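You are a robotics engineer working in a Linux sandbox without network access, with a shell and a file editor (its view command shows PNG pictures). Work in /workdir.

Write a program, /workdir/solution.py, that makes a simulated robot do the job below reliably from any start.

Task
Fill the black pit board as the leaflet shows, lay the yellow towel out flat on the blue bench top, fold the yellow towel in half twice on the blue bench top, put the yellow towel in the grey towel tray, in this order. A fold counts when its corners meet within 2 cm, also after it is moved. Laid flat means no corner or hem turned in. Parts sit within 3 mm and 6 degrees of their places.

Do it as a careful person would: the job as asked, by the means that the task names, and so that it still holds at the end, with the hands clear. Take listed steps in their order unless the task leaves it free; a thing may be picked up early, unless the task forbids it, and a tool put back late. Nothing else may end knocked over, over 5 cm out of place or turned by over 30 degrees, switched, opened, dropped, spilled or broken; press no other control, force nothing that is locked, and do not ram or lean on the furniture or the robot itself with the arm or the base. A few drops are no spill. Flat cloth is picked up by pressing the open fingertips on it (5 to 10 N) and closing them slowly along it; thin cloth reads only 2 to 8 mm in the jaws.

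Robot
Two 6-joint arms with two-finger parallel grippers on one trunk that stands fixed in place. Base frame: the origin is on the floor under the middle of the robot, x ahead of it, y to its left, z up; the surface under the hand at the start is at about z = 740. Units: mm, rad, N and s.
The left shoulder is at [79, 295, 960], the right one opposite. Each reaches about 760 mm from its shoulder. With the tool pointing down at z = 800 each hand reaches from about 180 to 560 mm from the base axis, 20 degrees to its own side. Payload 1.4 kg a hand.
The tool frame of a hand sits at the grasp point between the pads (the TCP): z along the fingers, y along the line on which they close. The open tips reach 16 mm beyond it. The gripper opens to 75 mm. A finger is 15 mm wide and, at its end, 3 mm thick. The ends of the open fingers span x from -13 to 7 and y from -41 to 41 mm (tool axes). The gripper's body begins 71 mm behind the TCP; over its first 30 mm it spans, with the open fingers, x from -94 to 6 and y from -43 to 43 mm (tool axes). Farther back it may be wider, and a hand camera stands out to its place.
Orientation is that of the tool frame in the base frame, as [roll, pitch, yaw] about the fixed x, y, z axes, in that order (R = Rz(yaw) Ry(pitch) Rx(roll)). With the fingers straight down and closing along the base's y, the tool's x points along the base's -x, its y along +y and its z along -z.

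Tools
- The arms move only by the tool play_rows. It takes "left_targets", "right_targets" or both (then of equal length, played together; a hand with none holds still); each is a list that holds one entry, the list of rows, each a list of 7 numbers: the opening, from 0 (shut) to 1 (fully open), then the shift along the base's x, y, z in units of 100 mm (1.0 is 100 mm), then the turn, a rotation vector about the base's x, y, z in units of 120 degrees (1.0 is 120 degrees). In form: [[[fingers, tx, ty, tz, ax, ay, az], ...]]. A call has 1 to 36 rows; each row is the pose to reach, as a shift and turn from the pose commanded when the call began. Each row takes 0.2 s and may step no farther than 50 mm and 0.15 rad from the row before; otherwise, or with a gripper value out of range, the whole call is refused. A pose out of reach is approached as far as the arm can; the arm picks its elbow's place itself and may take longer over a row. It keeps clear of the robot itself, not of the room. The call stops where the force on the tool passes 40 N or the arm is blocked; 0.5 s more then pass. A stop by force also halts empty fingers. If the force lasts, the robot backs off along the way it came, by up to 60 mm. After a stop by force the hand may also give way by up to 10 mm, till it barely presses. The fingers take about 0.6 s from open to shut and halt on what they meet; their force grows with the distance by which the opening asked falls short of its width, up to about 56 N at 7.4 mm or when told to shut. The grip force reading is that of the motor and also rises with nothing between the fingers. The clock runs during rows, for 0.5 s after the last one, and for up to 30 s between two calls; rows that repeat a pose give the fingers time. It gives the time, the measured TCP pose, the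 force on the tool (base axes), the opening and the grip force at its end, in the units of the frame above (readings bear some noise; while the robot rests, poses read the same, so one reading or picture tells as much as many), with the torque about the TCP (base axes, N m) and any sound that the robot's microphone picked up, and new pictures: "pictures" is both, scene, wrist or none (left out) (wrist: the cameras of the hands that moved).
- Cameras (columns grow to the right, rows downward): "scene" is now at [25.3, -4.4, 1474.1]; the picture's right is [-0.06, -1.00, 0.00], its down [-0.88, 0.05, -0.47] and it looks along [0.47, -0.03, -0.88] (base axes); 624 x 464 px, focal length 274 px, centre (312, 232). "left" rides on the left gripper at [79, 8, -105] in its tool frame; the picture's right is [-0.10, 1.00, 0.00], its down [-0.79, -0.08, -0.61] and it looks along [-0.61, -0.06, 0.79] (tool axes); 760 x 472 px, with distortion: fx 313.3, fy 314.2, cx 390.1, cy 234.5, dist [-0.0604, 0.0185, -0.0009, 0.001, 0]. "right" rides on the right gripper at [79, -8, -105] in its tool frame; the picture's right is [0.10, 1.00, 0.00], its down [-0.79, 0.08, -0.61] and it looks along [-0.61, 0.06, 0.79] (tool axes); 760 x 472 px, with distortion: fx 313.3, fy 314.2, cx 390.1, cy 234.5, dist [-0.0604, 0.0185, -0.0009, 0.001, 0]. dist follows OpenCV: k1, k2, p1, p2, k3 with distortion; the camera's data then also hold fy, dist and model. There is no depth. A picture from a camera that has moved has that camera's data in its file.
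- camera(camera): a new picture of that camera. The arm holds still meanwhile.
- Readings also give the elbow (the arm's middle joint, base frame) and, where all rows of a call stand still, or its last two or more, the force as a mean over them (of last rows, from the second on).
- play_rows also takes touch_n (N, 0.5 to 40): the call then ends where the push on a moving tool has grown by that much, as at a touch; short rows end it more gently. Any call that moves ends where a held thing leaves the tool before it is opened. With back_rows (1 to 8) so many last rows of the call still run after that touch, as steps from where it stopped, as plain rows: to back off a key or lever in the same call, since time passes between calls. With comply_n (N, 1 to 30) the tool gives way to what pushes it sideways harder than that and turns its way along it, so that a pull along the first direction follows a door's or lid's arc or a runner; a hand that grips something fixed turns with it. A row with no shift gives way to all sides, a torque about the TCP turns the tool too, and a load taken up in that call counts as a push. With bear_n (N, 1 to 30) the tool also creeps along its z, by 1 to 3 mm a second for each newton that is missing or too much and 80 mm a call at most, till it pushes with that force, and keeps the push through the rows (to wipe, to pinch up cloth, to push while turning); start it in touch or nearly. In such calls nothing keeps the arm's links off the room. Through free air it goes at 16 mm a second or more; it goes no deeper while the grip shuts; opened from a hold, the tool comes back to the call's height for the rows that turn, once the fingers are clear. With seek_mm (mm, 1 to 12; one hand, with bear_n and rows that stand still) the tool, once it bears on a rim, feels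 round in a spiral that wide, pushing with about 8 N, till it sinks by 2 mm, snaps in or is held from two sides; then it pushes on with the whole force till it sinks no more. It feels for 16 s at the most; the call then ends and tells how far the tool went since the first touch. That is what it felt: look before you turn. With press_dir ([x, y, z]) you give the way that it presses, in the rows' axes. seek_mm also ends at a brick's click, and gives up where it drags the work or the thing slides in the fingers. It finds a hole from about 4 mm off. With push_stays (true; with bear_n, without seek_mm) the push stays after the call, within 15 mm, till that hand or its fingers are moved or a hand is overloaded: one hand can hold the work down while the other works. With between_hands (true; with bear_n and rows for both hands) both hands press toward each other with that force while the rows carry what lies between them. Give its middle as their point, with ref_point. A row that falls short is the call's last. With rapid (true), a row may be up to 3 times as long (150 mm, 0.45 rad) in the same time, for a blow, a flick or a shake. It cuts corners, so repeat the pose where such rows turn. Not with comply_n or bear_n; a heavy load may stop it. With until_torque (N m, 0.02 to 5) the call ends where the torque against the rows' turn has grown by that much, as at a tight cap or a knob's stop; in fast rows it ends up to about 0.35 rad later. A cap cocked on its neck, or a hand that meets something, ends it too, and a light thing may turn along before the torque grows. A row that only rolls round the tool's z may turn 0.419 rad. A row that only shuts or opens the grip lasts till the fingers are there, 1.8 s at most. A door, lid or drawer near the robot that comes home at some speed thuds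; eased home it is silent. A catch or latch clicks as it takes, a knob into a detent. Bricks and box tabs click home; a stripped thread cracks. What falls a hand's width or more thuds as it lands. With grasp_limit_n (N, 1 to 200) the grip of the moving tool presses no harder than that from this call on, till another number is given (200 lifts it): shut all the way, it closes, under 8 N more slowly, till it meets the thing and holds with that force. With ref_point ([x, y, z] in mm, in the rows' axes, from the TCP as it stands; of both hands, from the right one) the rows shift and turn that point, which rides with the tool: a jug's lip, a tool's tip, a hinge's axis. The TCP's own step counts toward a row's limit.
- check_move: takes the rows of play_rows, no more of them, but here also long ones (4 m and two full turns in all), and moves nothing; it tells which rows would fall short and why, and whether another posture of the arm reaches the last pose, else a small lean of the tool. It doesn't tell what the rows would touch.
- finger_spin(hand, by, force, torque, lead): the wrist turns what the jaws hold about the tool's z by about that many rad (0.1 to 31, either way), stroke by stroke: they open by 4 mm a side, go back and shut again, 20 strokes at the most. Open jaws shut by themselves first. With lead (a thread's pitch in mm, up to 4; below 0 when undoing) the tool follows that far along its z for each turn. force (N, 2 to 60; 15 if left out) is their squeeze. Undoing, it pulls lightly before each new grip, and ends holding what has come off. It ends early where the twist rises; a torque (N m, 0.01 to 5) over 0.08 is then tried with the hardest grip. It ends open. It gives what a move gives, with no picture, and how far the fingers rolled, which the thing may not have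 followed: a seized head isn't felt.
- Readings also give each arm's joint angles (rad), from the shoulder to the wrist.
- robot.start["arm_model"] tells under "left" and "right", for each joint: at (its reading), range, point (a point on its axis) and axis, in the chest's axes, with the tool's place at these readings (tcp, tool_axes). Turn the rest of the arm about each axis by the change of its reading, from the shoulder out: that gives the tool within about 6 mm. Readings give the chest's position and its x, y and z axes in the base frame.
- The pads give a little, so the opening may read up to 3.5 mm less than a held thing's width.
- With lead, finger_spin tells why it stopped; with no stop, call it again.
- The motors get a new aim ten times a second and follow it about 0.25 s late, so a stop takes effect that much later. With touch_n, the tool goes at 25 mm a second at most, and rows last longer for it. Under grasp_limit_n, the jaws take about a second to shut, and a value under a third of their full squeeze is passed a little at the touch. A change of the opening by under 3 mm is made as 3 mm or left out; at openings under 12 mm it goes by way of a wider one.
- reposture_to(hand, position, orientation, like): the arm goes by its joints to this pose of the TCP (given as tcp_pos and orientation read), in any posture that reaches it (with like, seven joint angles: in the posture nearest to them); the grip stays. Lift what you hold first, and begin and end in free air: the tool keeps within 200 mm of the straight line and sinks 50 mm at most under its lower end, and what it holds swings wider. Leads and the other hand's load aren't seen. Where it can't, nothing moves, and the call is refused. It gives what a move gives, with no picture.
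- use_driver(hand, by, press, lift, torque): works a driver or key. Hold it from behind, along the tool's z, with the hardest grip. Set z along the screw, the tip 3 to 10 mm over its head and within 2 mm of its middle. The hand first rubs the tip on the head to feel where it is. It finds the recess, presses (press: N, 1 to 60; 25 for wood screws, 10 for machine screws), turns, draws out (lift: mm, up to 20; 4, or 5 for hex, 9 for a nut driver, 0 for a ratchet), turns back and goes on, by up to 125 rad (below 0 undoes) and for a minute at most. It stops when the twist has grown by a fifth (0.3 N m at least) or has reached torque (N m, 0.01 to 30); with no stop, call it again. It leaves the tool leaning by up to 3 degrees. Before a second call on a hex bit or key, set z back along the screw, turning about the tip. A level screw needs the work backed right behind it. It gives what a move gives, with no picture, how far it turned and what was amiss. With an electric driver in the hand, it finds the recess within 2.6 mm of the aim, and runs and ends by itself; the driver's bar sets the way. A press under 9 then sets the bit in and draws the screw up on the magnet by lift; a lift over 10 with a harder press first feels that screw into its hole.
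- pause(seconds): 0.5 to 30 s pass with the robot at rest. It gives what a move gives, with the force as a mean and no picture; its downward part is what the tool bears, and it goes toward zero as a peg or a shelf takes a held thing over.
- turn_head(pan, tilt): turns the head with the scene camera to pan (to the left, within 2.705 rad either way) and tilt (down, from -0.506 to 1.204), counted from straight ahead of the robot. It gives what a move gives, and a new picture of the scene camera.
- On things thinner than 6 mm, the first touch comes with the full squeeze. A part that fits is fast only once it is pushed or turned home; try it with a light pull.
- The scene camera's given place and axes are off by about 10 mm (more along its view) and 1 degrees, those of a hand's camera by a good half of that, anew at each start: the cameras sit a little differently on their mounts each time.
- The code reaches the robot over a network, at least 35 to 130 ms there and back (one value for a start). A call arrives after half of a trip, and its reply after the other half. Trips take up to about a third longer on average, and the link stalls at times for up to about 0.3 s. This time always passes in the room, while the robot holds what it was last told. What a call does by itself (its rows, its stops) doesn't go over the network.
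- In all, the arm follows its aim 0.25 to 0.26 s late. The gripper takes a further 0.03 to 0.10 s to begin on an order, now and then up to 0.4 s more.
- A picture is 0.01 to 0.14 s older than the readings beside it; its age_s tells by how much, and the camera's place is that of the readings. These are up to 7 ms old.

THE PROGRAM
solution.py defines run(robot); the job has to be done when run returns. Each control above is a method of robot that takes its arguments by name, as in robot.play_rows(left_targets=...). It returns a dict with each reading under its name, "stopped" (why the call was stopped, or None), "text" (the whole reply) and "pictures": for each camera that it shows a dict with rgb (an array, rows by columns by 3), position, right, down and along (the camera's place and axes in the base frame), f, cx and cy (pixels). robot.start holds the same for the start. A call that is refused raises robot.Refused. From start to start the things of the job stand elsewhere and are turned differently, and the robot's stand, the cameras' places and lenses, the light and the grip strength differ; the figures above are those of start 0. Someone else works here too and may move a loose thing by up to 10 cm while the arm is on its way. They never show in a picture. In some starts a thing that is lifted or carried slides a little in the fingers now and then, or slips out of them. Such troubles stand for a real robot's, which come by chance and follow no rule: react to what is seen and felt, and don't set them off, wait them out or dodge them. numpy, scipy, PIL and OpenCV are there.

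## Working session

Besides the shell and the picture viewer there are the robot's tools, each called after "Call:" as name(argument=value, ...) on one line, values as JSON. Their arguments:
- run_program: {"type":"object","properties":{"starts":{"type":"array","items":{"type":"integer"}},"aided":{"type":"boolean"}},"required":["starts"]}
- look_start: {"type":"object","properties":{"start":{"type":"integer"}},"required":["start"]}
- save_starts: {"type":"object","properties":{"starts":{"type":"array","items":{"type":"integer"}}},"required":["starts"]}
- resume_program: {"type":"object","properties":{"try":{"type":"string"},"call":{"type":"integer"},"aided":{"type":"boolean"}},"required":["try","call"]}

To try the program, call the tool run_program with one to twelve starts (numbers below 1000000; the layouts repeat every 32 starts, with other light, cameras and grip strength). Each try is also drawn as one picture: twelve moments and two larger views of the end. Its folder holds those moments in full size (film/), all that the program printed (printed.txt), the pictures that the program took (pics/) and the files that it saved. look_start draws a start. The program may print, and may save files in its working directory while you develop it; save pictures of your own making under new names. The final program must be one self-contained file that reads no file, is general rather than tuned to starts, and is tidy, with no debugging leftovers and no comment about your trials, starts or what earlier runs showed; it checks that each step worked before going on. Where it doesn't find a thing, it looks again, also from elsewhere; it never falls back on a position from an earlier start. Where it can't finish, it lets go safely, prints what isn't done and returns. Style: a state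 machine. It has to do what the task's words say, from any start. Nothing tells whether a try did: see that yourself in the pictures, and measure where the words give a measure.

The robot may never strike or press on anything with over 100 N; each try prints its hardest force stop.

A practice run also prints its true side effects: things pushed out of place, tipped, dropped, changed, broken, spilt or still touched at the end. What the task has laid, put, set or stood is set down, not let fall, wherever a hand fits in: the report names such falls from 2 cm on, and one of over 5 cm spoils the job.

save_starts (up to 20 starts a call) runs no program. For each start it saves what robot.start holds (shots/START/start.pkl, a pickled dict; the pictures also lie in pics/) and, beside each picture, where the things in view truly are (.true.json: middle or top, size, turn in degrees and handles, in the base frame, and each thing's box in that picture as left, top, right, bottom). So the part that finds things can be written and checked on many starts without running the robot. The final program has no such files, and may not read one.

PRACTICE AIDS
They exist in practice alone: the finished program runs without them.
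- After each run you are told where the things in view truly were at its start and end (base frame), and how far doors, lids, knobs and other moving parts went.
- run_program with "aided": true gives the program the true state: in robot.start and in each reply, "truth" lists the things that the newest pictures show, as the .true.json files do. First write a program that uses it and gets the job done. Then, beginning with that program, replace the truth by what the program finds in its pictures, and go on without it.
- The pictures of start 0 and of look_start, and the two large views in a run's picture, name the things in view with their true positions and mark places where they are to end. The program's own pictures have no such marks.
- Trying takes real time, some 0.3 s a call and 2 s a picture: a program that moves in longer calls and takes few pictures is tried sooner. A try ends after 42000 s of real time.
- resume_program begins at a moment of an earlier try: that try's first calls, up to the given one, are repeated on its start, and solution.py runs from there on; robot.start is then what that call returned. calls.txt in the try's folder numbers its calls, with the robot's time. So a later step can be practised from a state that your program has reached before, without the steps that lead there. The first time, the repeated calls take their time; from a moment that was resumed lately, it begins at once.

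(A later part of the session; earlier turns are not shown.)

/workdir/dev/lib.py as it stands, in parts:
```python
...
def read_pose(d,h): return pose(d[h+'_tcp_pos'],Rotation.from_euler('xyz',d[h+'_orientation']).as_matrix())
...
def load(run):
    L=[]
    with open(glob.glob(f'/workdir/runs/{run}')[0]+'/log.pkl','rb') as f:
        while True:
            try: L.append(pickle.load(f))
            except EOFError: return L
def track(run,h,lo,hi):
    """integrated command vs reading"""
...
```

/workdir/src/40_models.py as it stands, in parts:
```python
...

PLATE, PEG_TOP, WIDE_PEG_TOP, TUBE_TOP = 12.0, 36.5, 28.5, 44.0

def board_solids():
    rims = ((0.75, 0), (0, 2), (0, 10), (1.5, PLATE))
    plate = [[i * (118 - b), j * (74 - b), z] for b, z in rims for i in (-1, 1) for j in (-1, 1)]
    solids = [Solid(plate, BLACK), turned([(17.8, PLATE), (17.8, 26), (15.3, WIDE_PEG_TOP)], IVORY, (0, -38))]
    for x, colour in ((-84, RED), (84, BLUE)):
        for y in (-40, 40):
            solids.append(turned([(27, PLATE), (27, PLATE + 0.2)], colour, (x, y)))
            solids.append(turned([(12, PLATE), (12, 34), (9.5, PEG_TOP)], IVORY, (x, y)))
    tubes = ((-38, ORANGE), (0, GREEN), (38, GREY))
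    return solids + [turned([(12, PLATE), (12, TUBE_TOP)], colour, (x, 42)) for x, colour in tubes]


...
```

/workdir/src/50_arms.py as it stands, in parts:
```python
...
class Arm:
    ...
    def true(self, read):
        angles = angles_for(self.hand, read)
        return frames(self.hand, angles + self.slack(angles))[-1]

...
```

```bash
cd /workdir; cat src/50_arms* src/60_moving*
```

```text
# ---------------------------------------------------------------- the arms and their motion

FULL_OPENING = 75.0


def finger_points():
    """Points on the left finger's skin, with its pad at y = 0."""
    points = []
    for z in (16, 10, 3, -5, -14, -24, -35, -46, -58, -70):
        edge, thin = (np.interp(-z, (-16, 2.4, 27, 55), v) for v in ((-5.5, -21, -43, -58), (2, 4.2, 10, 20)))
        thick = np.interp(-z, (-16, 12, 48), (3, 7, 22))
        shares = np.linspace(0, 1, 2 + int((8 - edge) / 14))
        points += [[edge + s * (8 - edge), thin + s * (thick - thin), z, 0] for s in shares]
        points += [[edge, 0, z, 0], [8, 0, z, 0]]
    return np.array(points, float)


FINGER_BALLS = finger_points()
HAND_BALLS = np.array(
    [[x, y, -87, 21] for x in (-78, -44, -10) for y in (-27, 0, 27)]
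    + [[-44, 0, -125, 47], [-44, 0, -166, 50], [40, 0, -118, 28], [85, 0, -113, 35]],
    float,
)


def placed(T, balls):
    """Balls, given as rows of x, y, z and radius, moved by T."""
    return np.c_[apply(T, balls[:, :3]), balls[:, 3]]


def gap(balls, things, most=80.0):
    """The least distance between some balls and (solids, pose) pairs."""
    for solids, T in things:
        local = (balls[:, :3] - T[:3, 3]) @ T[:3, :3]
        low, high = (local - balls[:, 3:]).min(0), (local + balls[:, 3:]).max(0)
        for solid in solids:
            if np.maximum(low - solid.high, solid.low - high).max() < most:
                outside = (local @ solid.planes[:, :3].T + solid.planes[:, 3]).max(1)
                most = min(most, (outside - balls[:, 3]).min())
    return most


def gap_between(balls, others):
    return (cdist(balls[:, :3], others[:, :3]) - balls[:, 3:] - others[:, 3]).min()


def between(A, B, share):
    turn = rotm(share * rotvec(B[:3, :3] @ A[:3, :3].T))
    return pose(A[:3, 3] + share * (B[:3, 3] - A[:3, 3]), turn @ A[:3, :3])


def strides(A, B):
    """How many rows at full speed lie between two poses."""
    d = offset(A, B)
    return max(norm(d[:3]) / 45, norm(d[3:]) / 0.135)


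def line(A, B, steps=8):
    return [between(A, B, share) for share in np.linspace(0, 1, steps + 1)[1:]]


class Arm:
    """What an arm reads and was told, how its true pose differs from that, and what it holds."""

    def __init__(self, hand, reply):
        self.hand = hand
        self.offsets, self.sag = np.zeros(6), np.full(3, rad(0.3))
        self.mount = CAMERA_MOUNT[hand]
        self.opening, self.held, self.hold = FULL_OPENING, None, None
        self.note(reply)
        self.aim = self.read

    def note(self, reply):
        turn = Rotation.from_euler("xyz", reply[self.hand + "_orientation"]).as_matrix()
        self.read = pose(reply[self.hand + "_tcp_pos"], turn)
        self.width = reply[self.hand + "_gripper_width"]
        self.force = np.array(reply[self.hand + "_ft_force"])

    def slack(self, angles):
        """How far the true joint angles lie from the ones that are read."""
        return self.offsets + np.r_[0, self.sag * weight_torques(angles), 0, 0]

    def true(self, read):
        angles = angles_for(self.hand, read)
        return frames(self.hand, angles + self.slack(angles))[-1]

    def reading_at(self, T):
        angles = angles_for(self.hand, T)
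        return frames(self.hand, angles - self.slack(angles - self.slack(angles)))[-1]

    @property
    def T(self):
        return self.true(self.read)

    def leeway(self, T):
        """How far the joints are from their limits at a true pose (rad)."""
        angles = angles_for(self.hand, T)
        angles = angles - self.slack(angles)
        return min((angles - LOWEST).min(), (HIGHEST - angles).min())

    def balls(self, T, width=None, loaded=True):
        """Balls that cover the arm, and what it holds, at a true pose."""
        half = (self.width if width is None else width) / 2
        finger = FINGER_BALLS + [0, half, 0, 0]
        parts = [finger, finger * [1, -1, 1, 1], HAND_BALLS]
        if loaded and self.held is not None:
            parts.append(placed(self.hold, self.held.balls))
        base, elbow, wrist = (F[:3, 3] for F in frames(self.hand, angles_for(self.hand, T))[:3])
        links = [[*(elbow + s * (wrist - elbow)), 55] for s in (0, 0.25, 0.5, 0.75, 1)] + [[*(base + elbow) / 2, 55]]
        return np.vstack([placed(T, np.vstack(parts)), links])


class Rig:
    """Plays paths of true tool poses on the robot and takes its pictures."""

    def __init__(self, robot):
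        self.robot = robot
        self.arms = {hand: Arm(hand, robot.start) for hand in SIDE}
        self.head_error = np.eye(4)

    def call(self, control, **arguments):
        try:
            reply = getattr(self.robot, control)(**arguments)
        except self.robot.Refused as refusal:
            raise Trouble(f"the robot refused a move: {refusal}")
        for arm in self.arms.values():
            if arm.hand + "_tcp_pos" in reply:
                arm.note(reply)
        return reply

    def play(self, paths, speed=1.0, rest=0, trust=0.0, **options):
        """Follow paths of equal length in step; tells why the robot stopped short, if it did.

        With trust 1 the rows count from where the arms were read, which takes out their lag.
        """
        nodes = {}
        for arm, path in paths.items():
            arm.aim = between(arm.aim, arm.read, trust)
            nodes[arm] = [arm.aim] + [arm.reading_at(T) for T in path]
        lengths = np.max([[strides(A, B) for A, B in zip(n, n[1:])] for n in nodes.values()], axis=0)
        run = np.r_[0, np.cumsum(lengths + 1e-6)]
        count = max(1, math.ceil(run[-1] / speed - 0.01))
        marks = np.linspace(0, 1, count + 1)[1:]
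        if count > 2:
            marks = np.cumsum(np.r_[0.5, np.ones(count - 1), 0.5]) / count
        places = np.interp(np.r_[marks, np.ones(rest)] * run[-1], run, np.arange(len(run)))
        rows = {arm: [pose_along(n, place) for place in places] for arm, n in nodes.items()}
        for first in range(0, len(places), 36):
            stopped = self.send({arm: r[first : first + 36] for arm, r in rows.items()}, **options)
            if stopped:
                return stopped
        return None

    def send(self, rows, openings=None, **options):
        for arm, poses in rows.items():
            widths = openings[arm] if openings else [arm.opening] * len(poses)
            options[arm.hand + "_targets"] = [[as_row(arm.aim, T, w) for T, w in zip(poses, widths)]]
        stopped = self.call("play_rows", pictures="none", **options)["stopped"]
        for arm, poses in rows.items():
            arm.aim = arm.read if stopped else poses[-1]
        return stopped

    def straight(self, goals, speed=1.0, **options):
        return self.play({arm: line(arm.true(arm.aim), T) for arm, T in goals.items()}, speed, **options)

    def settle(self, goals, within=1.0, tries=3, speed=0.5):
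        """Go straight to nearby poses and correct the lag of the soft joints."""
        for _ in range(tries):
            if all(norm(offset(arm.T, T) * [1, 1, 1, 60, 60, 60]) < within for arm, T in goals.items()):
                return
            if self.play({arm: line(arm.T, T) for arm, T in goals.items()}, speed, trust=1.0):
                raise Trouble("the arm met something")

    def grip(self, openings, rows=1, **options):
        """Set the jaws, in so many even steps."""
        steps = {arm: np.linspace(arm.opening, width, rows + 1)[1:] for arm, width in openings.items()}
        for arm, width in openings.items():
            arm.opening = width
        return self.send({arm: [arm.aim] * rows for arm in openings}, steps, **options)

    def hand_view(self, arm):
        picture = self.call("camera", camera=arm.hand)["pictures"][arm.hand]
        return View(picture, arm.T @ arm.mount, gripper(arm.T, arm.width))

    def head_view(self):
        picture = self.call("camera", camera="scene")["pictures"]["scene"]
        axes = Rotation.from_matrix(np.array([picture["right"], picture["down"], picture["along"]]).T).as_matrix()
        return View(picture, pose(picture["position"], axes) @ self.head_error)


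def pose_along(nodes, place):
    k = min(int(place), len(nodes) - 2)
    return between(nodes[k], nodes[k + 1], place - k)


def as_row(start, T, width):
    turn = rotvec(T[:3, :3] @ start[:3, :3].T) / rad(120)
    return [float(v) for v in (min(1, max(0, width / FULL_OPENING)), *(T[:3, 3] - start[:3, 3]) / 100, *turn)]


def sweep(hand, A, B, steps=None):
    """The poses on the way from A to B when all joints turn evenly."""
    a, b = angles_for(hand, A), angles_for(hand, B)
    steps = steps or max(2, math.ceil(abs(b - a) @ [16, 16, 12, 7, 5, 4]))
    return [frames(hand, a + share * (b - a))[-1] for share in np.linspace(0, 1, steps + 1)[1:]]


def parked(hand):
    """A pose in which the arm hides nothing of the bench from the head."""
    return tool([280, 300 * SIDE[hand], 1300], 0, rad(90))
# ---------------------------------------------------------------- getting about without touching

SIGHT_LINE = unit([-0.33, 0.0, 0.94])
JOINT_WEIGHTS = np.array([3.0, 3.0, 2.5, 1.5, 1.0, 0.8])


def aside(hand):
    """Where an arm waits while the other works."""
    return tool([330, 290 if hand == "left" else -380, 1040], 0, rad(30))


class Mover:
    """Chooses poses and ways for the arms that keep clear of the scene and of each other."""

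    def __init__(self, rig, scene):
        self.rig, self.scene, self.arms = rig, scene, rig.arms

    def other(self, arm):
        return self.arms[OTHER[arm.hand]]

    def room(self, arm, *but, other=True):
        """A function that gives the arm's clearance at a pose; with low, the fingers may be down at the bench."""
        things = self.scene.obstacles(arm.held, self.other(arm).held, *but)
        mate = self.other(arm).balls(self.other(arm).T) if other else None

        def clearance(T, width=None, low=False, loaded=True):
            balls = arm.balls(T, width, loaded)
            heights = (balls[:, 2] - balls[:, 3])[balls[:, 3] > (15 if low else -1)] - BENCH
            most = min(75.0, heights.min())
            return gap(balls, things, min(most, gap_between(balls, mate)) if other else most)

        return clearance

    def way(self, arm, goal, margin, but=()):
        """The shortest clear way through a few raised poses."""
        clearance, start = self.room(arm, *but), arm.true(arm.aim)
        ends = [(T, clearance(T)) for T in (start, goal)]
        vias = [shifted(T, [-0.2 * rise, 0, rise]) for T in (start, goal) for rise in (30, 70, 130, 210)]
        halfway = sweep(arm.hand, start, goal, 2)[0]
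        vias += [shifted(halfway, [dx, 0, rise]) for dx in (-70, 0, 70) for rise in (40, 110, 200)]
        vias += [aside(arm.hand), tool([380, 180 * SIDE[arm.hand], 1000], 0, rad(20))]
        poses = [start, goal] + [T for T in vias if arm.leeway(T) > 0.02]
        angles = [angles_for(arm.hand, T) * JOINT_WEIGHTS for T in poses]
        lengths = cdist(angles, angles) + 0.05

        def is_clear(T):
            needed = min([margin] + [left - 1 + 0.2 * norm(offset(E, T) * [1, 1, 1, 100, 100, 100]) for E, left in ends])
            return clearance(T) > needed

        legs = {}
        while True:
            before = shortest_path(lengths, indices=0, return_predecessors=True)[1]
            if before[1] < 0:
                raise Trouble("there is no clear way for the arm")
            route = [1]
            while route[0] != 0:
                route.insert(0, before[route[0]])
            for leg in zip(route, route[1:]):
                if leg not in legs:
                    legs[leg] = sweep(arm.hand, poses[leg[0]], poses[leg[1]])
                    if not all(is_clear(T) for T in legs[leg]):
                        lengths[leg] = 0
                        break
            else:
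                return [T for leg in zip(route, route[1:]) for T in legs[leg]]

    def travel(self, arm, goal, margin=25, but=(), rest=1):
        if self.rig.play({arm: self.way(arm, goal, margin, but)}, 0.75 if arm.held else 1.0, rest, trust=0.5):
            raise Trouble("the arm was stopped on its way")

    def step_aside(self, arm):
        if norm(arm.T[:3, 3] - aside(arm.hand)[:3, 3]) > 40:
            self.travel(arm, aside(arm.hand), rest=0)

    def park(self):
        """Raise both arms out of the head's sight."""
        ways = {arm: self.way(arm, parked(hand), 25) for hand, arm in self.arms.items()}
        count = max(len(way) for way in ways.values())
        ways = {arm: [pose_along([arm.T] + way, s) for s in np.linspace(0, len(way), count + 1)[1:]] for arm, way in ways.items()}
        if self.rig.play(ways, trust=0.5):
            raise Trouble("the arms were stopped on their way up")

    def viewpoints(self, arm, target, distances, leans=(-20, 0, 15, 30, 45), margin=30):
        """Poses from which the hand's camera sees a point, the handiest first."""
        clearance, now, choices = self.room(arm, other=False), angles_for(arm.hand, arm.T), []
        for k, distance in enumerate(distances):
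            for lean, heading in itertools.product(leans, range(-160, 161, 20)):
                T = tool(target, rad(heading), rad(lean))
                T = shifted(T, -T[:3, :3] @ (arm.mount[:3, 3] + distance * SIGHT_LINE))
                angles = angles_for(arm.hand, T)
                if angles[2] > 0.85 and arm.leeway(T) > 0.08:
                    choices.append((norm((angles - now) * JOINT_WEIGHTS) + abs(lean - 15) / 30 + abs(angles[5]) + k, T))
        for _, T in sorted(choices, key=lambda choice: choice[0]):
            eye = apply(T, arm.mount[:3, 3])
            blocked = first_hit(self.scene.things(), eye, unit(target - eye)[None])[0][0] < norm(target - eye) - 60
            if not blocked and clearance(T) > margin:
                yield T

    def look(self, arm):
        return self.rig.hand_view(arm)

    def look_at(self, arm, target, distances, skip=0, **options):
        T = next(itertools.islice(self.viewpoints(arm, target, distances, **options), skip, None), None)
        if T is None:
            raise Trouble("the hand's camera cannot get a view")
        self.travel(arm, T)
        return self.look(arm)

    def refit_board(self, view, spread=(6, 6, 5, 1.2, 1.2, 1.2), reach=30):
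        """The board's outline in a hand's picture, starting from where it was last seen."""
        board, view = self.scene.board, view.among(self.scene.things(self.scene.board, *self.seated()))
        solids = board.solids + [moved(s, part.seat) for part in self.seated() for s in part.solids]
        guesses = [board.T]
        if reach:
            tries = [board.T @ pose([0, 0, z], rz(rad(a))) for a, z in ((0, 0), (-4, 0), (4, 0), (0, 14), (0, -14))]
            guesses = [T for _, T in slide(view, solids, tries, reach, BENCH_BLUE)[:1]]
        fits = [Fit([view], solids, T, spread, board.T, (10, 6, 4, 3, 2), BENCH_BLUE) for T in guesses]
        return fits[0] if fits and fits[0].share > 0.6 and fits[0].count > 50 else None

    def seated(self):
        return [part for part in self.scene.parts if part.seat is not None]


# ---------------------------------------------------------------- calibration


def find_mount(rig, arm):
    """Where the hand's camera really sits, from the outline of the fingers in its picture."""
    view = rig.hand_view(arm)
    view.T, view.things = CAMERA_MOUNT[arm.hand], []
    solids = [moved(s, pose([0, side * arm.width / 2, 0])) for side in (1, -1) for s in FINGERS[side]] + PALM
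    guesses = [pose(-view.T[:3, 2] * d) for d in range(-30, 36, 5)]
    guess = pose(slide(view, solids, guesses, 50, ANY_BACKDROP)[0][1][:3, 3])
    fit = Fit([view], solids, guess, [8, 8, 10, 0.3, 0.3, 0.3], pose(), (12, 8, 5, 3, 2), ANY_BACKDROP)
    if fit.share < 0.6:
        raise Trouble("the fingers are unclear in the hand's picture")
    arm.mount = inv(fit.T) @ view.T


def board_sightings(mover, arm, count=6):
    """See the board from poses that differ widely; (reading, board in the tool frame, weights) for each."""
    board = mover.scene.board
    poses = list(mover.viewpoints(arm, board.middle(), (290, 350, 420, 500, 580), (0, 15, 30, 45), margin=70))
    angles = np.array([angles_for(arm.hand, T) for T in poses]) * [1.5, 1.5, 1, 1, 1, 0.5]
    nearness = np.array([np.clip(1.5 - norm(T[:3, 3] - board.middle()) / 500, 0.2, 1) for T in poses])
    chosen = [0]
    while len(chosen) < min(count + 3, len(poses)):
        chosen.append((cdist(angles, angles[chosen]).min(1) * nearness).argmax())
    planned, spare, sightings = chosen[:count], chosen[count:], []
    while planned:
        k = min(planned, key=lambda k: norm((angles_for(arm.hand, poses[k]) - angles_for(arm.hand, arm.T)) * JOINT_WEIGHTS))
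        planned.remove(k)
        mover.travel(arm, poses[k], margin=60, rest=2)
        fit = mover.refit_board(mover.look(arm), (40, 40, 40, 6, 6, 6), 90)
        if fit and fit.count > 100:
            weights = np.linalg.cholesky(inv(fit.cov / 4 + np.diag([0.3] * 3 + [0.001] * 3) ** 2)).T
            sightings.append((arm.read, inv(arm.T) @ fit.T, weights))
        elif spare:
            planned.append(spare.pop(0))
    if len(sightings) < 3:
        raise Trouble("the board was not seen well enough to calibrate the arm")
    return sightings


def calibrate(sightings, board):
    """Find each arm's joint offsets and sag, and the board's place, that make all sightings agree."""
    place, turn = board.spot()

    def residuals(x):
        T = board.at(place[:2] + 15 * x[:2], turn + rad(1.5) * x[2])
        misses = [x]
        for (arm, seen), own in zip(sightings.items(), x[3:].reshape(-1, 12)):
            arm.offsets, arm.sag = rad(2.5) * own[:6], rad(0.3) + rad(0.12) * own[6:9]
            twist = pose(R=rotm(rad(0.25) * own[9:]))
            for read, relative, weights in seen:
                miss = weights @ offset(arm.true(read) @ twist @ relative, T)
                misses.append(miss / (1 + miss @ miss / 60) ** 0.25)
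        board.T = T
        return np.concatenate(misses)

    x = least_squares(residuals, np.zeros(3 + 12 * len(sightings)), max_nfev=25).x
    misses = residuals(x)
    for arm, own in zip(sightings, x[3:].reshape(-1, 12)):
        arm.mount = pose(R=rotm(rad(0.25) * own[9:])) @ arm.mount
    return misses[len(x) :]
```

```bash
cd /workdir; cat src/70_parts* dev/hook.py dev/ex5.py dev/lib.py dev/build.sh
```

```text
# ---------------------------------------------------------------- handling the parts

PAD = np.array([-1.5, 0.0, 9.5])
PLAY = 12.0
SQUEEZE = 35


def holding(point, heading, lean, floor=0.0):
    """The tool pose with the pads at a point, or as near over it as the fingertips stay above a floor."""
    T = tool(point, heading, lean) @ pose(-PAD)
    lowest = apply(T, [[-5.5, 0, 16], [6.5, 0, 16.4]])[:, 2].min()
    return shifted(T, UP * max(0.0, floor - lowest))


def grasps(part, T, leans):
    """Tool poses for taking a part that rests at T, each with its lean."""
    turn = part.spot(T)[1]
    if isinstance(part, Pen):
        headings, point, floor = (turn, turn + math.pi), apply(T, [0, 0, part.grips[0]]), part.spot(T)[0][2] + 1.5
        floor = point[2] - part.width / 2 + 1.5
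    else:
        step = 60 if part.period < rad(90) else 20
        headings, point, floor = turn + np.radians(np.arange(90, 450, step)), T[:3, 3], T[2, 3] + part.flange + 2.0
    return [(lean, holding(point, heading, rad(lean), floor)) for lean in leans for heading in headings]


def strain(arm, T):
    """How awkward a pose is for the arm; infinite where it cannot be held."""
    leeway, elbow = arm.leeway(T), angles_for(arm.hand, T)[2]
    return math.inf if leeway < 0.04 or elbow < 0.6 else max(0, 0.3 - leeway) * 5 + max(0, 1.1 - elbow) * 4


def crowding(clearance, least=3.0):
    return math.inf if clearance < least else max(0, 12 - clearance) / 4


class Handler:
    """Takes the parts off the bench and seats them on the board."""

    def __init__(self, mover):
        self.mover, self.rig, self.scene, self.arms = mover, mover.rig, mover.scene, mover.arms

    def cheapest(self, arm, choices, clearance, width, rise, count=1):
        """The best of some (cost, tool pose, ...) choices that the arm can come down to from `rise` above."""
        choices = [(c[0] + max(strain(arm, c[1]), strain(arm, shifted(c[1], UP * rise))), *c[1:]) for c in choices]
        best = []
        for cost, T, *rest in sorted(choices, key=lambda choice: choice[0]):
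            if cost >= (best[-1][0] if len(best) == count else math.inf):
                break
            cost += crowding(min(clearance(shifted(T, UP * z), width, True, False) for z in (0, rise / 2, rise)))
            if cost < math.inf:
                best = sorted(best + [(cost, T, *rest)], key=lambda choice: choice[0])[:count]
        return best

    def free_seats(self, part):
        taken = [other.seat[:3, 3] for other in self.mover.seated()]
        return [seat for seat in part.seats if all(norm(seat - place) > 10 for place in taken)]

    def seating(self, arm, part, hold, seats=None):
        """The best (cost, tool pose, the part's pose on the board) for a part that is held so, or None."""
        board, choices = self.scene.board, []
        for seat, turn in itertools.product(seats or self.free_seats(part), range(0, 360, 15)):
            place = pose(seat, rz(rad(turn)))
            unlike = isinstance(part, Ring) and abs(wrap(rad(turn), part.period)) > 0.01
            far_first = -norm(apply(board.T, seat) - shoulder(arm.hand)) / 100
            choices.append((0.8 * unlike + far_first + 8, board.T @ place @ inv(hold), place))
        best = self.cheapest(arm, choices, self.mover.room(arm, part, other=False), part.width + 8, part.depth + 10)
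        return best[0] if best else None

    def ring_leans(self, arm, part):
        """For each lean with which an arm can seat a ring, what that costs."""
        costs = {}
        for lean in range(-20, 41, 10):
            hold = inv(grasps(part, pose(), [lean])[0][1])
            best = self.seating(arm, part, hold)
            if best:
                costs[lean] = best[0]
        return costs

    def best_grasp(self, arm, part, costs, T=None):
        """The best (cost, tool pose) for taking a part, given what each lean costs later, or None."""
        now = angles_for(arm.hand, arm.T)
        choices = [
            (costs[lean] + abs(lean - 15) / 40 + norm((angles_for(arm.hand, G) - now) * JOINT_WEIGHTS) / 6, G)
            for lean, G in grasps(part, part.T if T is None else T, costs)
        ]
        for but in ((part,), (part, self.scene.heap)):
            best = self.cheapest(arm, choices, self.mover.room(arm, *but, other=False), part.width + PLAY, 40)
            if best:
                return best[0]
        return None

    def recognise(self, view, part):
        """Update a resting part's pose from a hand's picture; tells whether it was seen."""
        fit = resting_fit(view.among(self.scene.things(part)), part, part.T)
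        if fit.share < 0.75 or fit.count < 30:
            other = self.scene.find(view, part, part.spot()[0], least=0.5)
            fit = other if other and other.share > fit.share else fit
        self.fit = fit
        if fit.share < 0.5 or fit.count < 25:
            return False
        part.T = fit.T
        return True

    def inspect(self, arm, part):
        """Get a close look at a resting part."""
        for skip, distances in ((0, (230, 280, 340, 420)), (6, (330, 400, 260))):
            if self.recognise(self.mover.look_at(arm, part.middle(), distances, skip), part):
                return
        part.T = None
        raise Trouble(f"the {part.name} is not where it was seen")

    def pick(self, arm, part, costs):
        """Take a part off the bench with one of the given leans."""
        self.rig.grip({arm: part.width + PLAY + 8})
        for _ in range(4):
            best = self.best_grasp(arm, part, costs)
            if not best:
                raise Trouble(f"the {part.name} cannot be taken where it lies")
            above = shifted(best[1], UP * 40)
            if norm(offset(arm.T, above) * [1, 1, 0.5, 40, 40, 40]) < 9:
                break
            self.mover.travel(arm, above, margin=20)
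            if not self.recognise(self.mover.look(arm), part):
                self.inspect(arm, part)
        else:
            raise Trouble(f"the {part.name} does not keep still")
        grasp, arm.opening = best[1], part.width + PLAY
        self.rig.settle({arm: shifted(grasp, UP * 22)}, tries=1)
        self.rig.settle({arm: shifted(grasp, UP * 6)}, tries=1, speed=0.3)
        self.rig.settle({arm: grasp}, within=1.5, tries=2, speed=0.2)
        self.rig.grip({arm: 0}, grasp_limit_n=SQUEEZE)
        self.take(arm, part)
        self.rig.straight({arm: shifted(arm.T, UP * 22)}, 0.3)
        self.check_hold(arm)

    def take(self, arm, part):
        """Note that the jaws have shut on a part, which they have set square between them."""
        hold = inv(arm.T) @ part.T
        axis = hold[:3, 2]
        hold = pose(hold[:3, 3], rotm(np.cross(axis, unit(axis * [1, 0, 1]))) @ hold[:3, :3])
        gripped = apply(hold, [0, 0, (PAD - hold[:3, 3]) @ hold[:3, 2]])
        arm.held, arm.hold = part, shifted(hold, [0, -gripped[1], 0])
        self.check_hold(arm)

    def check_hold(self, arm):
        part = arm.held
        part.T = arm.T @ arm.hold
        if not part.width - 5 < arm.width < part.width + 6.5:
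            arm.held, part.T = None, part.at(*part.spot())
            raise Trouble(f"the {part.name} is not in the jaws")

    def refit_hold(self, arm, view):
        """Measure how the part sits in the jaws."""
        part, best = arm.held, None
        view = view.among(self.scene.things(part))
        for shift, tip in ((0, 0), (4, 0), (0, 8), (0, -8)):
            T = arm.T @ pose(PAD + [0, 0, shift], ry(rad(tip))) @ pose(-PAD)
            solids = [moved(solid, pose(-PAD) @ arm.hold) for solid in part.solids]
            spread, prior = [3, 0.5, 3, 1, 5, 1], arm.T @ pose(PAD)
            fit = Fit([view], solids, T @ pose(PAD), spread, prior, (14, 8, 5, 3, 2), BENCH_BLUE)
            best = fit if best is None or fit.count > best.count else best
            if fit.share > 0.8:
                break
        self.fit = best
        if best.share > 0.5 and best.count > 25:
            arm.hold = inv(arm.T) @ best.T @ pose(-PAD) @ arm.hold
            return True
        return False

    def view_board(self, arm):
        """Look at the board and at the part in the jaws, in one picture."""
        view = self.mover.look(arm)
        self.check_hold(arm)
        with_part = view.among([(arm.held.solids, arm.T @ arm.hold)])
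        with_part.things = [thing for thing in with_part.things]
        arm.held.T = None
        fit = self.mover.refit_board(with_part, reach=0) or self.mover.refit_board(with_part, reach=50)
        self.board_fit = fit
        if fit:
            self.scene.board.T = fit.T
        self.refit_hold(arm, view)
        return fit is not None

    def seat(self, arm):
        """Set the part in the jaws on its peg or into its tube, and let go."""
        part, board = arm.held, self.scene.board
        best = self.seating(arm, part, arm.hold)
        if not best:
            raise Trouble(f"the {part.name} cannot be seated as it is held")
        place = best[2]

        def at(height):
            return board.T @ shifted(place, UP * height) @ inv(arm.hold)

        self.mover.travel(arm, at(part.depth + 22), margin=18)
        for height in (10, 5, 4):
            seen = self.view_board(arm)
            error = (inv(board.T @ place) @ arm.T @ arm.hold)[:3, 2:]
            say('   over', error[:, 1], np.degrees(error[:2, 0]), seen and (round(self.board_fit.share, 2), self.board_fit.count), round(self.fit.share, 2), self.fit.count)
            if height < 10 and seen and norm(error[:2, 1]) < 1.0:
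                break
            self.rig.settle({arm: at(part.depth + height)}, tries=1, speed=0.3)
        self.rig.play({arm: line(arm.T, at(-2))}, 0.12, trust=1.0, touch_n=10)
        error = (inv(board.T @ place) @ arm.T @ arm.hold)[:3, 3]
        say('   down', error, arm.force)
        if error[2] > 4:
            self.rig.straight({arm: at(part.depth + 15)}, 0.4)
            raise Trouble(f"the {part.name} did not go home")
        self.rig.grip({arm: part.width + 9}, 3, grasp_limit_n=200)
        part.seat, arm.held = place, None
        self.rig.straight({arm: shifted(arm.T, UP * 60)}, 0.5)
import pickle, time, traceback, os
np.set_printoptions(precision=1, suppress=True, linewidth=200)
_t0=time.time();_LOG=[];_NOW=[0.0];_TRUTH={}
def say(*a):
    with open('log.txt','a') as f: print('%4.0f %5.1f #%d'%(time.time()-_t0,_NOW[0],len(_LOG)),*a,file=f)
_call=Rig.call
def _logged(self,control,**k):
    r=_call(self,control,**k);_NOW[0]=r.get('time',_NOW[0])
    for t in r.get('truth',[]): _TRUTH.setdefault(t['name'],[]).append(t)
    _LOG.append(1)
    with open('log.pkl','ab') as f: pickle.dump((control,k,r,{h:dict(T=a.T,aim=a.aim,mount=a.mount,width=a.width,hold=a.hold) for h,a in self.arms.items()}),f)
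    if r.get('stopped'): say('  stop:',r['stopped'])
    if 'leant' in r.get('text',''): say('  LEANT:',[l for l in r['text'].split('\n') if 'leant' in l])
    return r
Rig.call=_logged
def truth_of(name,near):
    c=[t for k,v in _TRUTH.items() if k.endswith(name) for t in v[-6:] if 'centre' in t][::-1]
    return min(c,key=lambda t:round(norm(np.array(t['centre'][:2])-near[:2])/20),default=None)
def survey(mover):
    rig,S=mover.rig,mover.scene
    rig.head_error=np.eye(4);v=rig.head_view();T0=v.T;T=S.find_bench(v)
    if S.board.T is not None:
        v.T=T;seen=S.find(v,S.board);(p,a),(q,b)=S.board.spot(),S.board.spot(seen.T)
        T=shifted(T,p-q);S.bench.T=shifted(S.bench.T,p-q)
    v.T=T;rig.head_error=inv(T0)@T
    if S.board.T is None: S.board.T=S.find(v,S.board).T
    S.find_leaflet(v);S.find_heap(v);S.tray.T=S.find(v,S.tray,least=.3).T;S.glimpse(v,[p for p in S.parts if p.seat is None]);return v
def setup(robot):
    rig=Rig(robot);S=Scene();mover=Mover(rig,S);L,R=rig.arms['left'],rig.arms['right']
    rig.play({a:sweep(h,a.T,parked(h),20) for h,a in rig.arms.items()})
    rig.call('turn_head',pan=0.0,tilt=1.05)
    for a in (L,R): find_mount(rig,a)
    survey(mover);say('survey',S.board.spot());seen={}
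    for a in (R,L):
        seen[a]=board_sightings(mover,a);mover.travel(a,parked(a.hand),rest=0)
    m=calibrate(seen,S.board).reshape(-1,6);say('cal',norm(m,axis=1),S.board.spot(),truth_of('pit board',S.board.spot()[0]))
    for a in (L,R): say(a.hand,np.degrees(a.offsets),np.degrees(a.sag)*10)
    survey(mover)
    return mover
def run(robot):
  try:
    mover=setup(robot);S=mover.scene;H=Handler(mover);L,R=mover.arms['left'],mover.arms['right']
    for part in S.parts[:5]:
        try:
            if part.T is None: say('unseen',part.name);continue
            H.inspect(L,part);t=truth_of(part.name,part.middle());say(part.name,'seen',round(H.fit.share,2),part.middle()-t['centre'],part.middle())
            costs=H.ring_leans(L,part);say('  costs',{k:round(float(v),1) for k,v in costs.items()})
            H.pick(L,part,costs);say('  picked',L.width,L.hold[:3,3],round(H.fit.share,2),part.middle()-t['centre'],'lean %.0f'%np.degrees(np.arccos(-L.T[2,2])))
            H.seat(L)
        except Trouble as e:
            say('TROUBLE',e)
            if L.held: return
            mover.rig.grip({L:50});mover.rig.straight({L:shifted(L.T,UP*40)})
    mover.look_at(L,S.board.middle(),(300,360))
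  except Exception: say(traceback.format_exc())
import glob, pickle, json, time, os, sys
for _f in sorted(glob.glob('/workdir/src/[0-9]*.py')):
    exec(compile(open(_f).read(), _f, 'exec'))
np.set_printoptions(precision=2, suppress=True, linewidth=170)
def given(pic): return pose(pic['position'], Rotation.from_matrix(np.array([pic['right'],pic['down'],pic['along']]).T).as_matrix())
def read_pose(d,h): return pose(d[h+'_tcp_pos'],Rotation.from_euler('xyz',d[h+'_orientation']).as_matrix())
def draw(view, fits, scale=2, crop=True):
    im=cv2.resize(view.rgb[...,::-1].astype(np.uint8),None,fx=scale,fy=scale,interpolation=cv2.INTER_CUBIC); allp=[]
    for f in fits:
        for v,o,uv,cl in f.edges:
            if v is not view: continue
            pr=v.project(apply(f.T,o.points)); ok=(abs(((pr-uv)*o.normal).sum(1))<1.2)&(cl>0); allp.append(pr)
            for p,k in zip(pr,ok): cv2.circle(im,tuple(np.round(((p+.5)*scale-.5)*4).astype(int).tolist()),4,(0,255,0) if k else (255,0,255),-1,cv2.LINE_AA,2)
    if crop and allp and len(np.vstack(allp)):
        a=np.vstack(allp);lo=np.maximum((a.min(0)-15)*scale,0).astype(int);hi=((a.max(0)+15)*scale).astype(int);im=im[lo[1]:hi[1],lo[0]:hi[0]]
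    return im[::-1,::-1].copy() if view.size[0]==760 else im
def sheet(ims,out,cols,w,h):
    rows=-(-len(ims)//cols);M=np.zeros((rows*h,cols*w,3),np.uint8)
    for k,i in enumerate(ims):
        s=min(w/i.shape[1],h/i.shape[0]);i=cv2.resize(i,(max(1,int(i.shape[1]*s)),max(1,int(i.shape[0]*s))),interpolation=cv2.INTER_AREA if s<1 else cv2.INTER_CUBIC)
        M[k//cols*h:k//cols*h+i.shape[0],k%cols*w:k%cols*w+i.shape[1]]=i
    cv2.imwrite(out,M)
def hull_dist(view,solid_pts,T,uv_flat):
    l=apply(inv(view.T)@T,solid_pts);f=l[:,:2]/l[:,2:]*view.focal[0]
    r=cv2.convexHull(f.astype(np.float32),returnPoints=False).ravel();a=f[r];n=unit(np.roll(a,-1,0)-a)[:,::-1]*[1,-1]
    return (uv_flat@n.T-(a*n).sum(1)).max(1)
def flat_of(view,uv):
    l=view.rays(uv)@view.T[:3,:3];return l[:,:2]/l[:,2:]*view.focal[0]
def finger_solids(w): return [Solid(p.points+[0,s*w/2,0],BLACK) for s in (1,-1) for p in FINGERS[s]]+PALM
def mount_of(h,pics):
    """camera pose in the tool frame from pictures of equal opening"""
    V=[View(p,CAMERA_MOUNT[h]) for p,w in pics];S=finger_solids(pics[0][1])
    G=[pose(-CAMERA_MOUNT[h][:3,2]*d) for d in range(-30,36,5)]
    T0=max((slide(v,S,G,50,behind=ANY_BACKDROP)[0] for v in V[:3]),key=lambda a:a[0])[1]
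    f=Fit(V,S,pose(T0[:3,3]),[8,8,10,.3,.3,.3],prior=np.eye(4),reaches=(12,8,5,3,2),behind=ANY_BACKDROP)
    return inv(f.T)@CAMERA_MOUNT[h],f
def load(run):
    L=[]
    with open(glob.glob(f'/workdir/runs/{run}')[0]+'/log.pkl','rb') as f:
        while True:
            try: L.append(pickle.load(f))
            except EOFError: return L
def track(run,h,lo,hi):
    """integrated command vs reading"""
    L=load(run);s=int(run.split('start')[1])%32;C=None
    for n,(c,k,r,st) in enumerate(L,1):
        rd=read_pose(r,h)
        if C is None: C=read_pose(pickle.load(open(f'/workdir/shots/{s}/start.pkl','rb')),h)
        rows=k.get(h+'_targets',[[]])[0];step=np.zeros(3)
        if rows: w=np.array(rows[-1]);step=w[1:4]*100;C=pose(C[:3,3]+step,rotm(w[4:]*rad(120))@C[:3,:3])
        if r.get('stopped'): C=rd
        if lo<=n<=hi: print(n,c[:4],len(rows),'t%.1f'%r['time'],'step',step.round(1),'read',rd[:3,3].round(1),'lag',(rd[:3,3]-C[:3,3]).round(1),'F',r[h+'_ft_force'],'w',r[h+'_gripper_width'],'STOP' if r.get('stopped') else '')
#!/bin/bash
# build.sh [dev files...] : concatenates src (+ dev additions) into solution.py
cd /workdir
python - "$@" <<'P'
import glob,sys
parts=[open(f).read().strip('\n') for f in sorted(glob.glob('src/[0-9]*.py'))+sys.argv[1:]]
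open('solution.py','w').write('\n\n\n'.join(parts)+'\n')
compile(open('solution.py').read(),'solution.py','exec')
P
```

```bash
cd /workdir; python - <<'P'
import re
s=open('src/40_models.py').read()
s=s.replace("PLATE, PEG_TOP, WIDE_PEG_TOP, TUBE_TOP = 12.0, 36.5, 28.5, 44.0","PLATE, PEG_TOP, WIDE_PEG_TOP, TUBE_TOP = 14.0, 38.5, 30.5, 46.0")
s=s.replace("rims = ((0.75, 0), (0, 2), (0, 10), (1.5, PLATE))","rims = ((0.75, 2), (0, 4), (0, 12), (1.5, PLATE))")
s=s.replace("(17.8, 26)","(17.8, 28)").replace("(12, 34)","(12, 36)")
open('src/40_models.py','w').write(s)
s=open('dev/lib.py').read()
s=s.replace("        rd=read_pose(r,h)\n","        if h+'_tcp_pos' not in r: continue\n        rd=read_pose(r,h)\n")
open('dev/lib.py','w').write(s)
P
cat runs/009_start2/log.txt | cut -c1-220; python - <<'P'
exec(open('/workdir/dev/lib.py').read())
track('009_start2','left',55,87)
print()
track('009_start1','left',36,49)
P
```

```text
  28   4.5 #5 survey (array([479.4, 108.8, 740. ]), -1.2356073604175908)
 227  49.2 #31 cal [3.1 3.6 3.1 3.1 4.7 4.4 3.4 4.2 4.  3.6 3.5 2. ] (array([476.7, 108.5, 740. ]), -1.2484654879853727) {'name': 'black pit board', 'centre': [487.0, 112.0, 763.0], 'size': [236.0, 148.0, 46.0], 'yaw': -
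 227  49.2 #31 left [-0.5  0.1  0.1  1.8 -0.5  0.1] [0.2 0.4 3.4]
 227  49.2 #31 right [-0.3  0.1 -0.9  3.2  0.5 -2.5] [0.5 2.5 1.8]
 264  56.7 #34 red wheel nut seen 1.0 [-10.8  -4.3  -1.9] [300.2 130.7 748.1]
 264  56.7 #34   costs {-20: 4.4, -10: 4.4, 0: 4.3, 10: 4.4, 20: 4.5, 30: 4.5, 40: 4.6}
 306  65.4 #42   picked 35.1 [ 0.3 -0.  24.1] 0.95 [-12.9  -1.7  15.5] lean 9
 324  67.8 #44    over [ 2.6 -0.6 48.5] [-0.6 -0.7] (np.float64(0.84), 364) 0.95 58
 333  69.1 #46    over [ 0.3 -0.6 35.2] [0.3 0.2] (np.float64(0.85), 356) 0.91 51
 350  71.5 #47    down [-1.   0.1 -1. ] [-0.4 -0.6 -0.2]
 376  76.5 #51 red wheel nut seen 1.0 [-11.7  -4.4  -0.8] [309.3 -12.4 749.2]
 376  76.5 #51   costs {-20: 5.0, -10: 5.0, 0: 4.9, 10: 5.0, 20: 5.1, 30: 5.1, 40: 5.2}
 413  84.5 #59   picked 35.4 [ 0.6  0.  23.4] 0.98 [-13.4   0.1  14.4] lean 9
 462  90.8 #61    over [-0.9  0.3 46.1] [-0.  -1.2] (np.float64(0.98), 531) 0.93 57
 471  91.7 #63    over [-1.3 -3.6 37.6] [0.4 0.2] (np.float64(0.99), 513) 0.95 57
 479  92.7 #65    over [ 0.1 -0.3 29.3] [-0.2  0.1] (np.float64(0.98), 497) 0.96 52
 496  94.9 #66    down [ 0.  -0.4  0.4] [-0.1  0.   2.7]
 527 100.9 #70 blue wheel nut seen 1.0 [-10.5  -1.1  -1.1] [304.5 248.9 748.9]
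 527 100.9 #70   costs {-20: 4.1, -10: 4.4, 0: 4.6, 10: 4.4, 20: 4.0, 30: 3.6, 40: 3.6}
 585 112.0 #79   picked 35.4 [ 6.8  0.  23.8] 0.99 [-12.1  -0.4  17.9] lean 30
 625 117.6 #81    over [ 0.8 -5.1 44.3] [1.9 1.1] (np.float64(1.0), 402) 0.91 61
 634 118.6 #83    over [ 1.1 -0.2 29.7] [-0.4  0.1] (np.float64(0.99), 428) 0.89 59
 642 119.6 #85    over [ 0.5  0.2 31. ] [-0.3  0.2] (np.float64(0.99), 420) 0.86 57
 660 121.9 #86    down [ 1.8  1.2 10. ] [-0.5  0.5  0.5]
 671 123.3 #87 TROUBLE the blue wheel nut did not go home
55 play 1 t80.5 step [  1.2   0.9 -21.5] read [318.6 -16.9 790.4] lag [ 0.1 -2.1  3.6] F [1.1, 0.0, 0.8] w 48.1 
56 play 2 t81.5 step [ -1.5   1.3 -17.8] read [316.7 -15.1 771.6] lag [-0.3 -1.6  2.7] F [-0.7, 0.1, -0.5] w 48.1 
57 play 1 t82.3 step [ 0.4 -0.5 -5. ] read [317.  -16.8 766.6] lag [-0.5 -2.8  2.7] F [0.4, -3.0, 0.3] w 48.1 
58 play 1 t83.5 step [0. 0. 0.] read [316.9 -15.4 765.4] lag [-0.6 -1.4  1.5] F [0.6, 0.5, -1.2] w 35.4 
59 play 2 t84.5 step [-0.3  0.3 20.9] read [315.1 -12.  781. ] lag [-2.   1.7 -3.8] F [0.9, -0.8, -2.0] w 35.4 
60 play 28 t90.8 step [106.8 186.4  41.1] read [421.7 172.  824. ] lag [-2.2 -0.7 -1.9] F [0.0, -0.3, -0.6] w 35.4 
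62 play 1 t91.7 step [ -0.9  -0.1 -11.7] read [422.  173.1 815.1] lag [-1.   0.5  0.9] F [-0.3, 0.0, 0.5] w 35.4 
64 play 1 t92.7 step [-1.9 -3.3 -8.2] read [420.2 169.9 806.8] lag [-1.   0.6  0.8] F [1.1, 0.2, -0.2] w 35.4 
66 play 7 t94.9 step [  0.   -0.3 -31.4] read [420.4 169.9 777.8] lag [-0.8  0.9  3.2] F [-0.1, 0.0, 2.7] w 35.4 
67 play 3 t96.3 step [0. 0. 0.] read [420.  169.7 777.5] lag [-1.2  0.7  2.9] F [-0.1, -0.3, 1.4] w 45.2 
68 play 4 t97.7 step [-0.6  0.2 62.3] read [418.4 170.2 833.6] lag [-2.2  0.9 -3.2] F [0.5, 0.7, 0.7] w 45.2 
69 play 13 t100.9 step [-102.6   64.    33.2] read [316.7 233.2 869.1] lag [-1.3 -0.  -0.9] F [-2.1, 0.5, 0.0] w 45.2 
71 play 1 t102.2 step [0. 0. 0.] read [317.4 233.3 869.7] lag [-0.6  0.1 -0.3] F [-0.9, 1.3, 1.0] w 56.3 
72 play 13 t105.5 step [ -5.1   6.5 -64.7] read [313.3 239.4 805.9] lag [ 0.4 -0.4  0.6] F [-0.1, -0.6, 0.1] w 56.3 
74 play 1 t106.4 step [ -1.2   0.6 -20.4] read [311.8 238.5 786.5] lag [ 0.1 -1.9  1.6] F [0.7, -0.3, 0.8] w 48.1 
75 play 2 t107.4 step [  0.3   1.5 -17.1] read [312.6 239.7 770. ] lag [ 0.6 -2.2  2.2] F [-1.0, -0.9, 0.6] w 48.1 
76 play 1 t108.2 step [-0.5  0.3 -6.6] read [311.5 240.6 762.1] lag [ 0.  -1.7  0.9] F [0.4, -0.2, 0.3] w 48.1 
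77 play 1 t109.0 step [ 0.6 -0.6  1.3] read [310.6 241.3 761.7] lag [-1.5 -0.4 -0.8] F [-0.7, -0.6, 0.8] w 48.1 
78 play 1 t111.0 step [0. 0. 0.] read [312.8 240.  763. ] lag [ 0.7 -1.7  0.5] F [0.4, -0.9, 0.7] w 35.4 
79 play 2 t112.0 step [ 0.6 -0.  21.7] read [310.3 241.  783. ] lag [-2.4 -0.7 -1.2] F [0.6, -0.1, -1.3] w 35.4 
80 play 24 t117.6 step [ 234.7 -197.7   45.7] read [544.   43.6 828.8] lag [-3.4 -0.4 -1.1] F [-0.5, -0.5, -1.0] w 35.4 
82 play 1 t118.6 step [ 3.9  3.1 -9.7] read [547.6  46.4 814.7] lag [-3.7 -0.7 -5.5] F [-3.1, 0.9, -0.2] w 35.4 
84 play 1 t119.6 step [-0.1  1.  -0.2] read [547.2  46.8 815.7] lag [-4.  -1.2 -4.2] F [-2.6, 1.0, 0.5] w 35.4 
86 play 8 t121.9 step [ -0.1   0.  -33.1] read [548.6  46.  794.7] lag [-2.5 -2.1  7.8] F [-0.5, 0.5, 0.5] w 35.4 
87 play 4 t123.3 step [-0.4  0.3 41.6] read [547.7  47.1 821.3] lag [-3.  -1.3 -7.2] F [-1.0, -0.7, -1.4] w 35.4 

36 play 6 t55.5 step [ 35.8  37.5 -55.4] read [467.3 563.9 806.5] lag [ 6.8  0.1 20.5] F [-0.8, 0.2, 0.8] w 56.0 
38 play 1 t57.0 step [  1.8  -1.6 -18.7] read [470.6 563.1 788.9] lag [ 8.4  1.  21.6] F [0.4, -1.1, -0.1] w 48.0 
39 play 2 t57.9 step [ -1.6  -0.9 -17.3] read [469.9 562.8 772.2] lag [ 9.3  1.5 22.2] F [0.3, 0.5, 0.0] w 48.0 
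40 play 1 t58.7 step [-0.9 -0.6 -6.6] read [467.3 562.7 764.9] lag [ 7.6  2.  21.5] F [-1.9, -0.6, 0.3] w 48.0 
41 play 1 t59.5 step [ 1.7 -0.5  0.7] read [468.7 561.5 764.8] lag [ 7.3  1.3 20.7] F [-0.7, -0.6, 1.0] w 48.0 
42 play 1 t60.9 step [0. 0. 0.] read [469.4 560.8 765. ] lag [ 8.   0.6 20.9] F [-0.6, 0.5, 0.7] w 35.4 
43 play 2 t61.9 step [ 0.5 -1.4 21.6] read [466.6 558.  780.5] lag [ 4.7 -0.8 14.8] F [0.1, 0.9, -1.3] w 35.4 
44 play 14 t65.4 step [ 163.8 -146.2   45. ] read [631.1 414.2 829.6] lag [ 5.4  1.6 18.9] F [-1.0, 0.2, -0.9] w 35.0 
46 play 1 t66.3 step [ -0.4  -2.9 -12.6] read [631.2 410.9 817.7] lag [ 5.9  1.2 19.6] F [-0.5, -0.6, 0.2] w 35.0 
48 play 9 t68.8 step [ -0.2   0.2 -37.9] read [630.7 411.5 803.2] lag [0. 0. 0.] F [0.2, 0.2, 0.2] w 35.0 STOP
49 play 2 t69.8 step [ 0.1 -0.4 18.3] read [628.3 410.3 809.6] lag [ -2.5  -0.8 -11.9] F [-0.1, -0.3, -2.0] w 35.0 
```

```bash
cd /workdir; ls shots/0 shots/0/pics; cat tmp/lay.py; python -c "
import json
for t in json.load(open('shots/0/pics/000_scene.true.json')) if isinstance(json.load(open('shots/0/pics/000_scene.true.json')),list) else json.load(open('shots/0/pics/000_scene.true.json'))['things']:
    if 'towel' in t['name'] or 'bench' in t['name'] or 'tray' in t['name']: print(t)
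"
```

```text
shots/0:
pics
start.pkl

shots/0/pics:
000_left.json
000_left.png
000_left.true.json
000_right.json
000_right.png
000_right.true.json
000_scene.json
000_scene.png
000_scene.true.json
exec(open('dev/lib.py').read())
ims=[]
for s in range(32):
    T={}
    for c in ('left','right','scene'):
        for t in json.load(open(f'shots/{s}/pics/000_{c}.true.json'))['things']: T[(t['name'],tuple(t.get('centre',[0])))]=t
    im=np.full((900,1400,3),255,np.uint8);P=lambda p:np.round(np.c_[750-np.array(p)[...,1].ravel(),1000-np.array(p)[...,0].ravel()]).astype(np.int32)
    def rect(c,sz,yaw,col,th=-1):
        q=P(np.array(c[:2])+np.array([[i*sz[0]/2,j*sz[1]/2] for i,j in((-1,-1),(1,-1),(1,1),(-1,1))])@rz(rad(yaw))[:2,:2].T)
        cv2.fillPoly(im,[q],col) if th<0 else cv2.polylines(im,[q],True,col,th)
    for t in T.values():
        if t['name']=='blue bench top': rect(t['top'],t['size'],t['yaw'],(240,215,190))
    for t in T.values():
        n=t['name']
        if n in('black pit board','grey towel tray','leaflet'): rect(t['centre'],t['size'],t['yaw'],{'b':(0,0,0),'g':(130,130,130),'l':(200,200,200)}[n[0]])
        if 'wheel' in n: cv2.circle(im,tuple(P(t['centre'])[0].tolist()),23,{'r':(0,0,255),'b':(255,0,0),'w':(90,90,90)}[n[0]],-1)
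        if n[:3] in('ora','gre','tyr') and 'tray' not in n: rect(t['centre'],(14,t['size'][2]),t['yaw'],(0,140,255))
        if n=='yellow towel': cv2.fillPoly(im,[P(t['corners'])],(0,220,230))
    for y in(300,-300): cv2.circle(im,tuple(P([60,y])[0].tolist()),600,(0,160,0),3)
    cv2.line(im,(0,835),(1400,835),(0,0,0),3);cv2.putText(im,str(s),(1250,100),0,3,(0,0,0),6);ims.append(im)
sheet(ims,'tmp/a.png',6,280,180)
{'name': 'yellow towel', 'centre': [476.0, -14.0, 760.0], 'corners': [[375.0, -74.0, 758.0], [583.0, -130.0, 743.0], [582.0, 43.0, 759.0], [430.0, 68.0, 752.0]], 'top_z': 804.0, 'own_corners': [[446.0, 18.0, 743.0], [364.0, -53.0, 743.0], [583.0, -130.0, 743.0], [488.0, 82.0, 764.0]], 'lies_open': 0.41, 'box': [273, 184, 333, 246]}
{'name': 'tray', 'top': [479.0, -251.0, 744.0], 'size': [220.0, 210.0], 'yaw': -103.0}
{'name': 'grey towel tray', 'centre': [479.0, -251.0, 752.0], 'size': [226.0, 216.0, 25.0], 'yaw': -103.0, 'tilt': 0, 'foot_top_z': [740.0, 765.0], 'box': [340, 177, 418, 245]}
```

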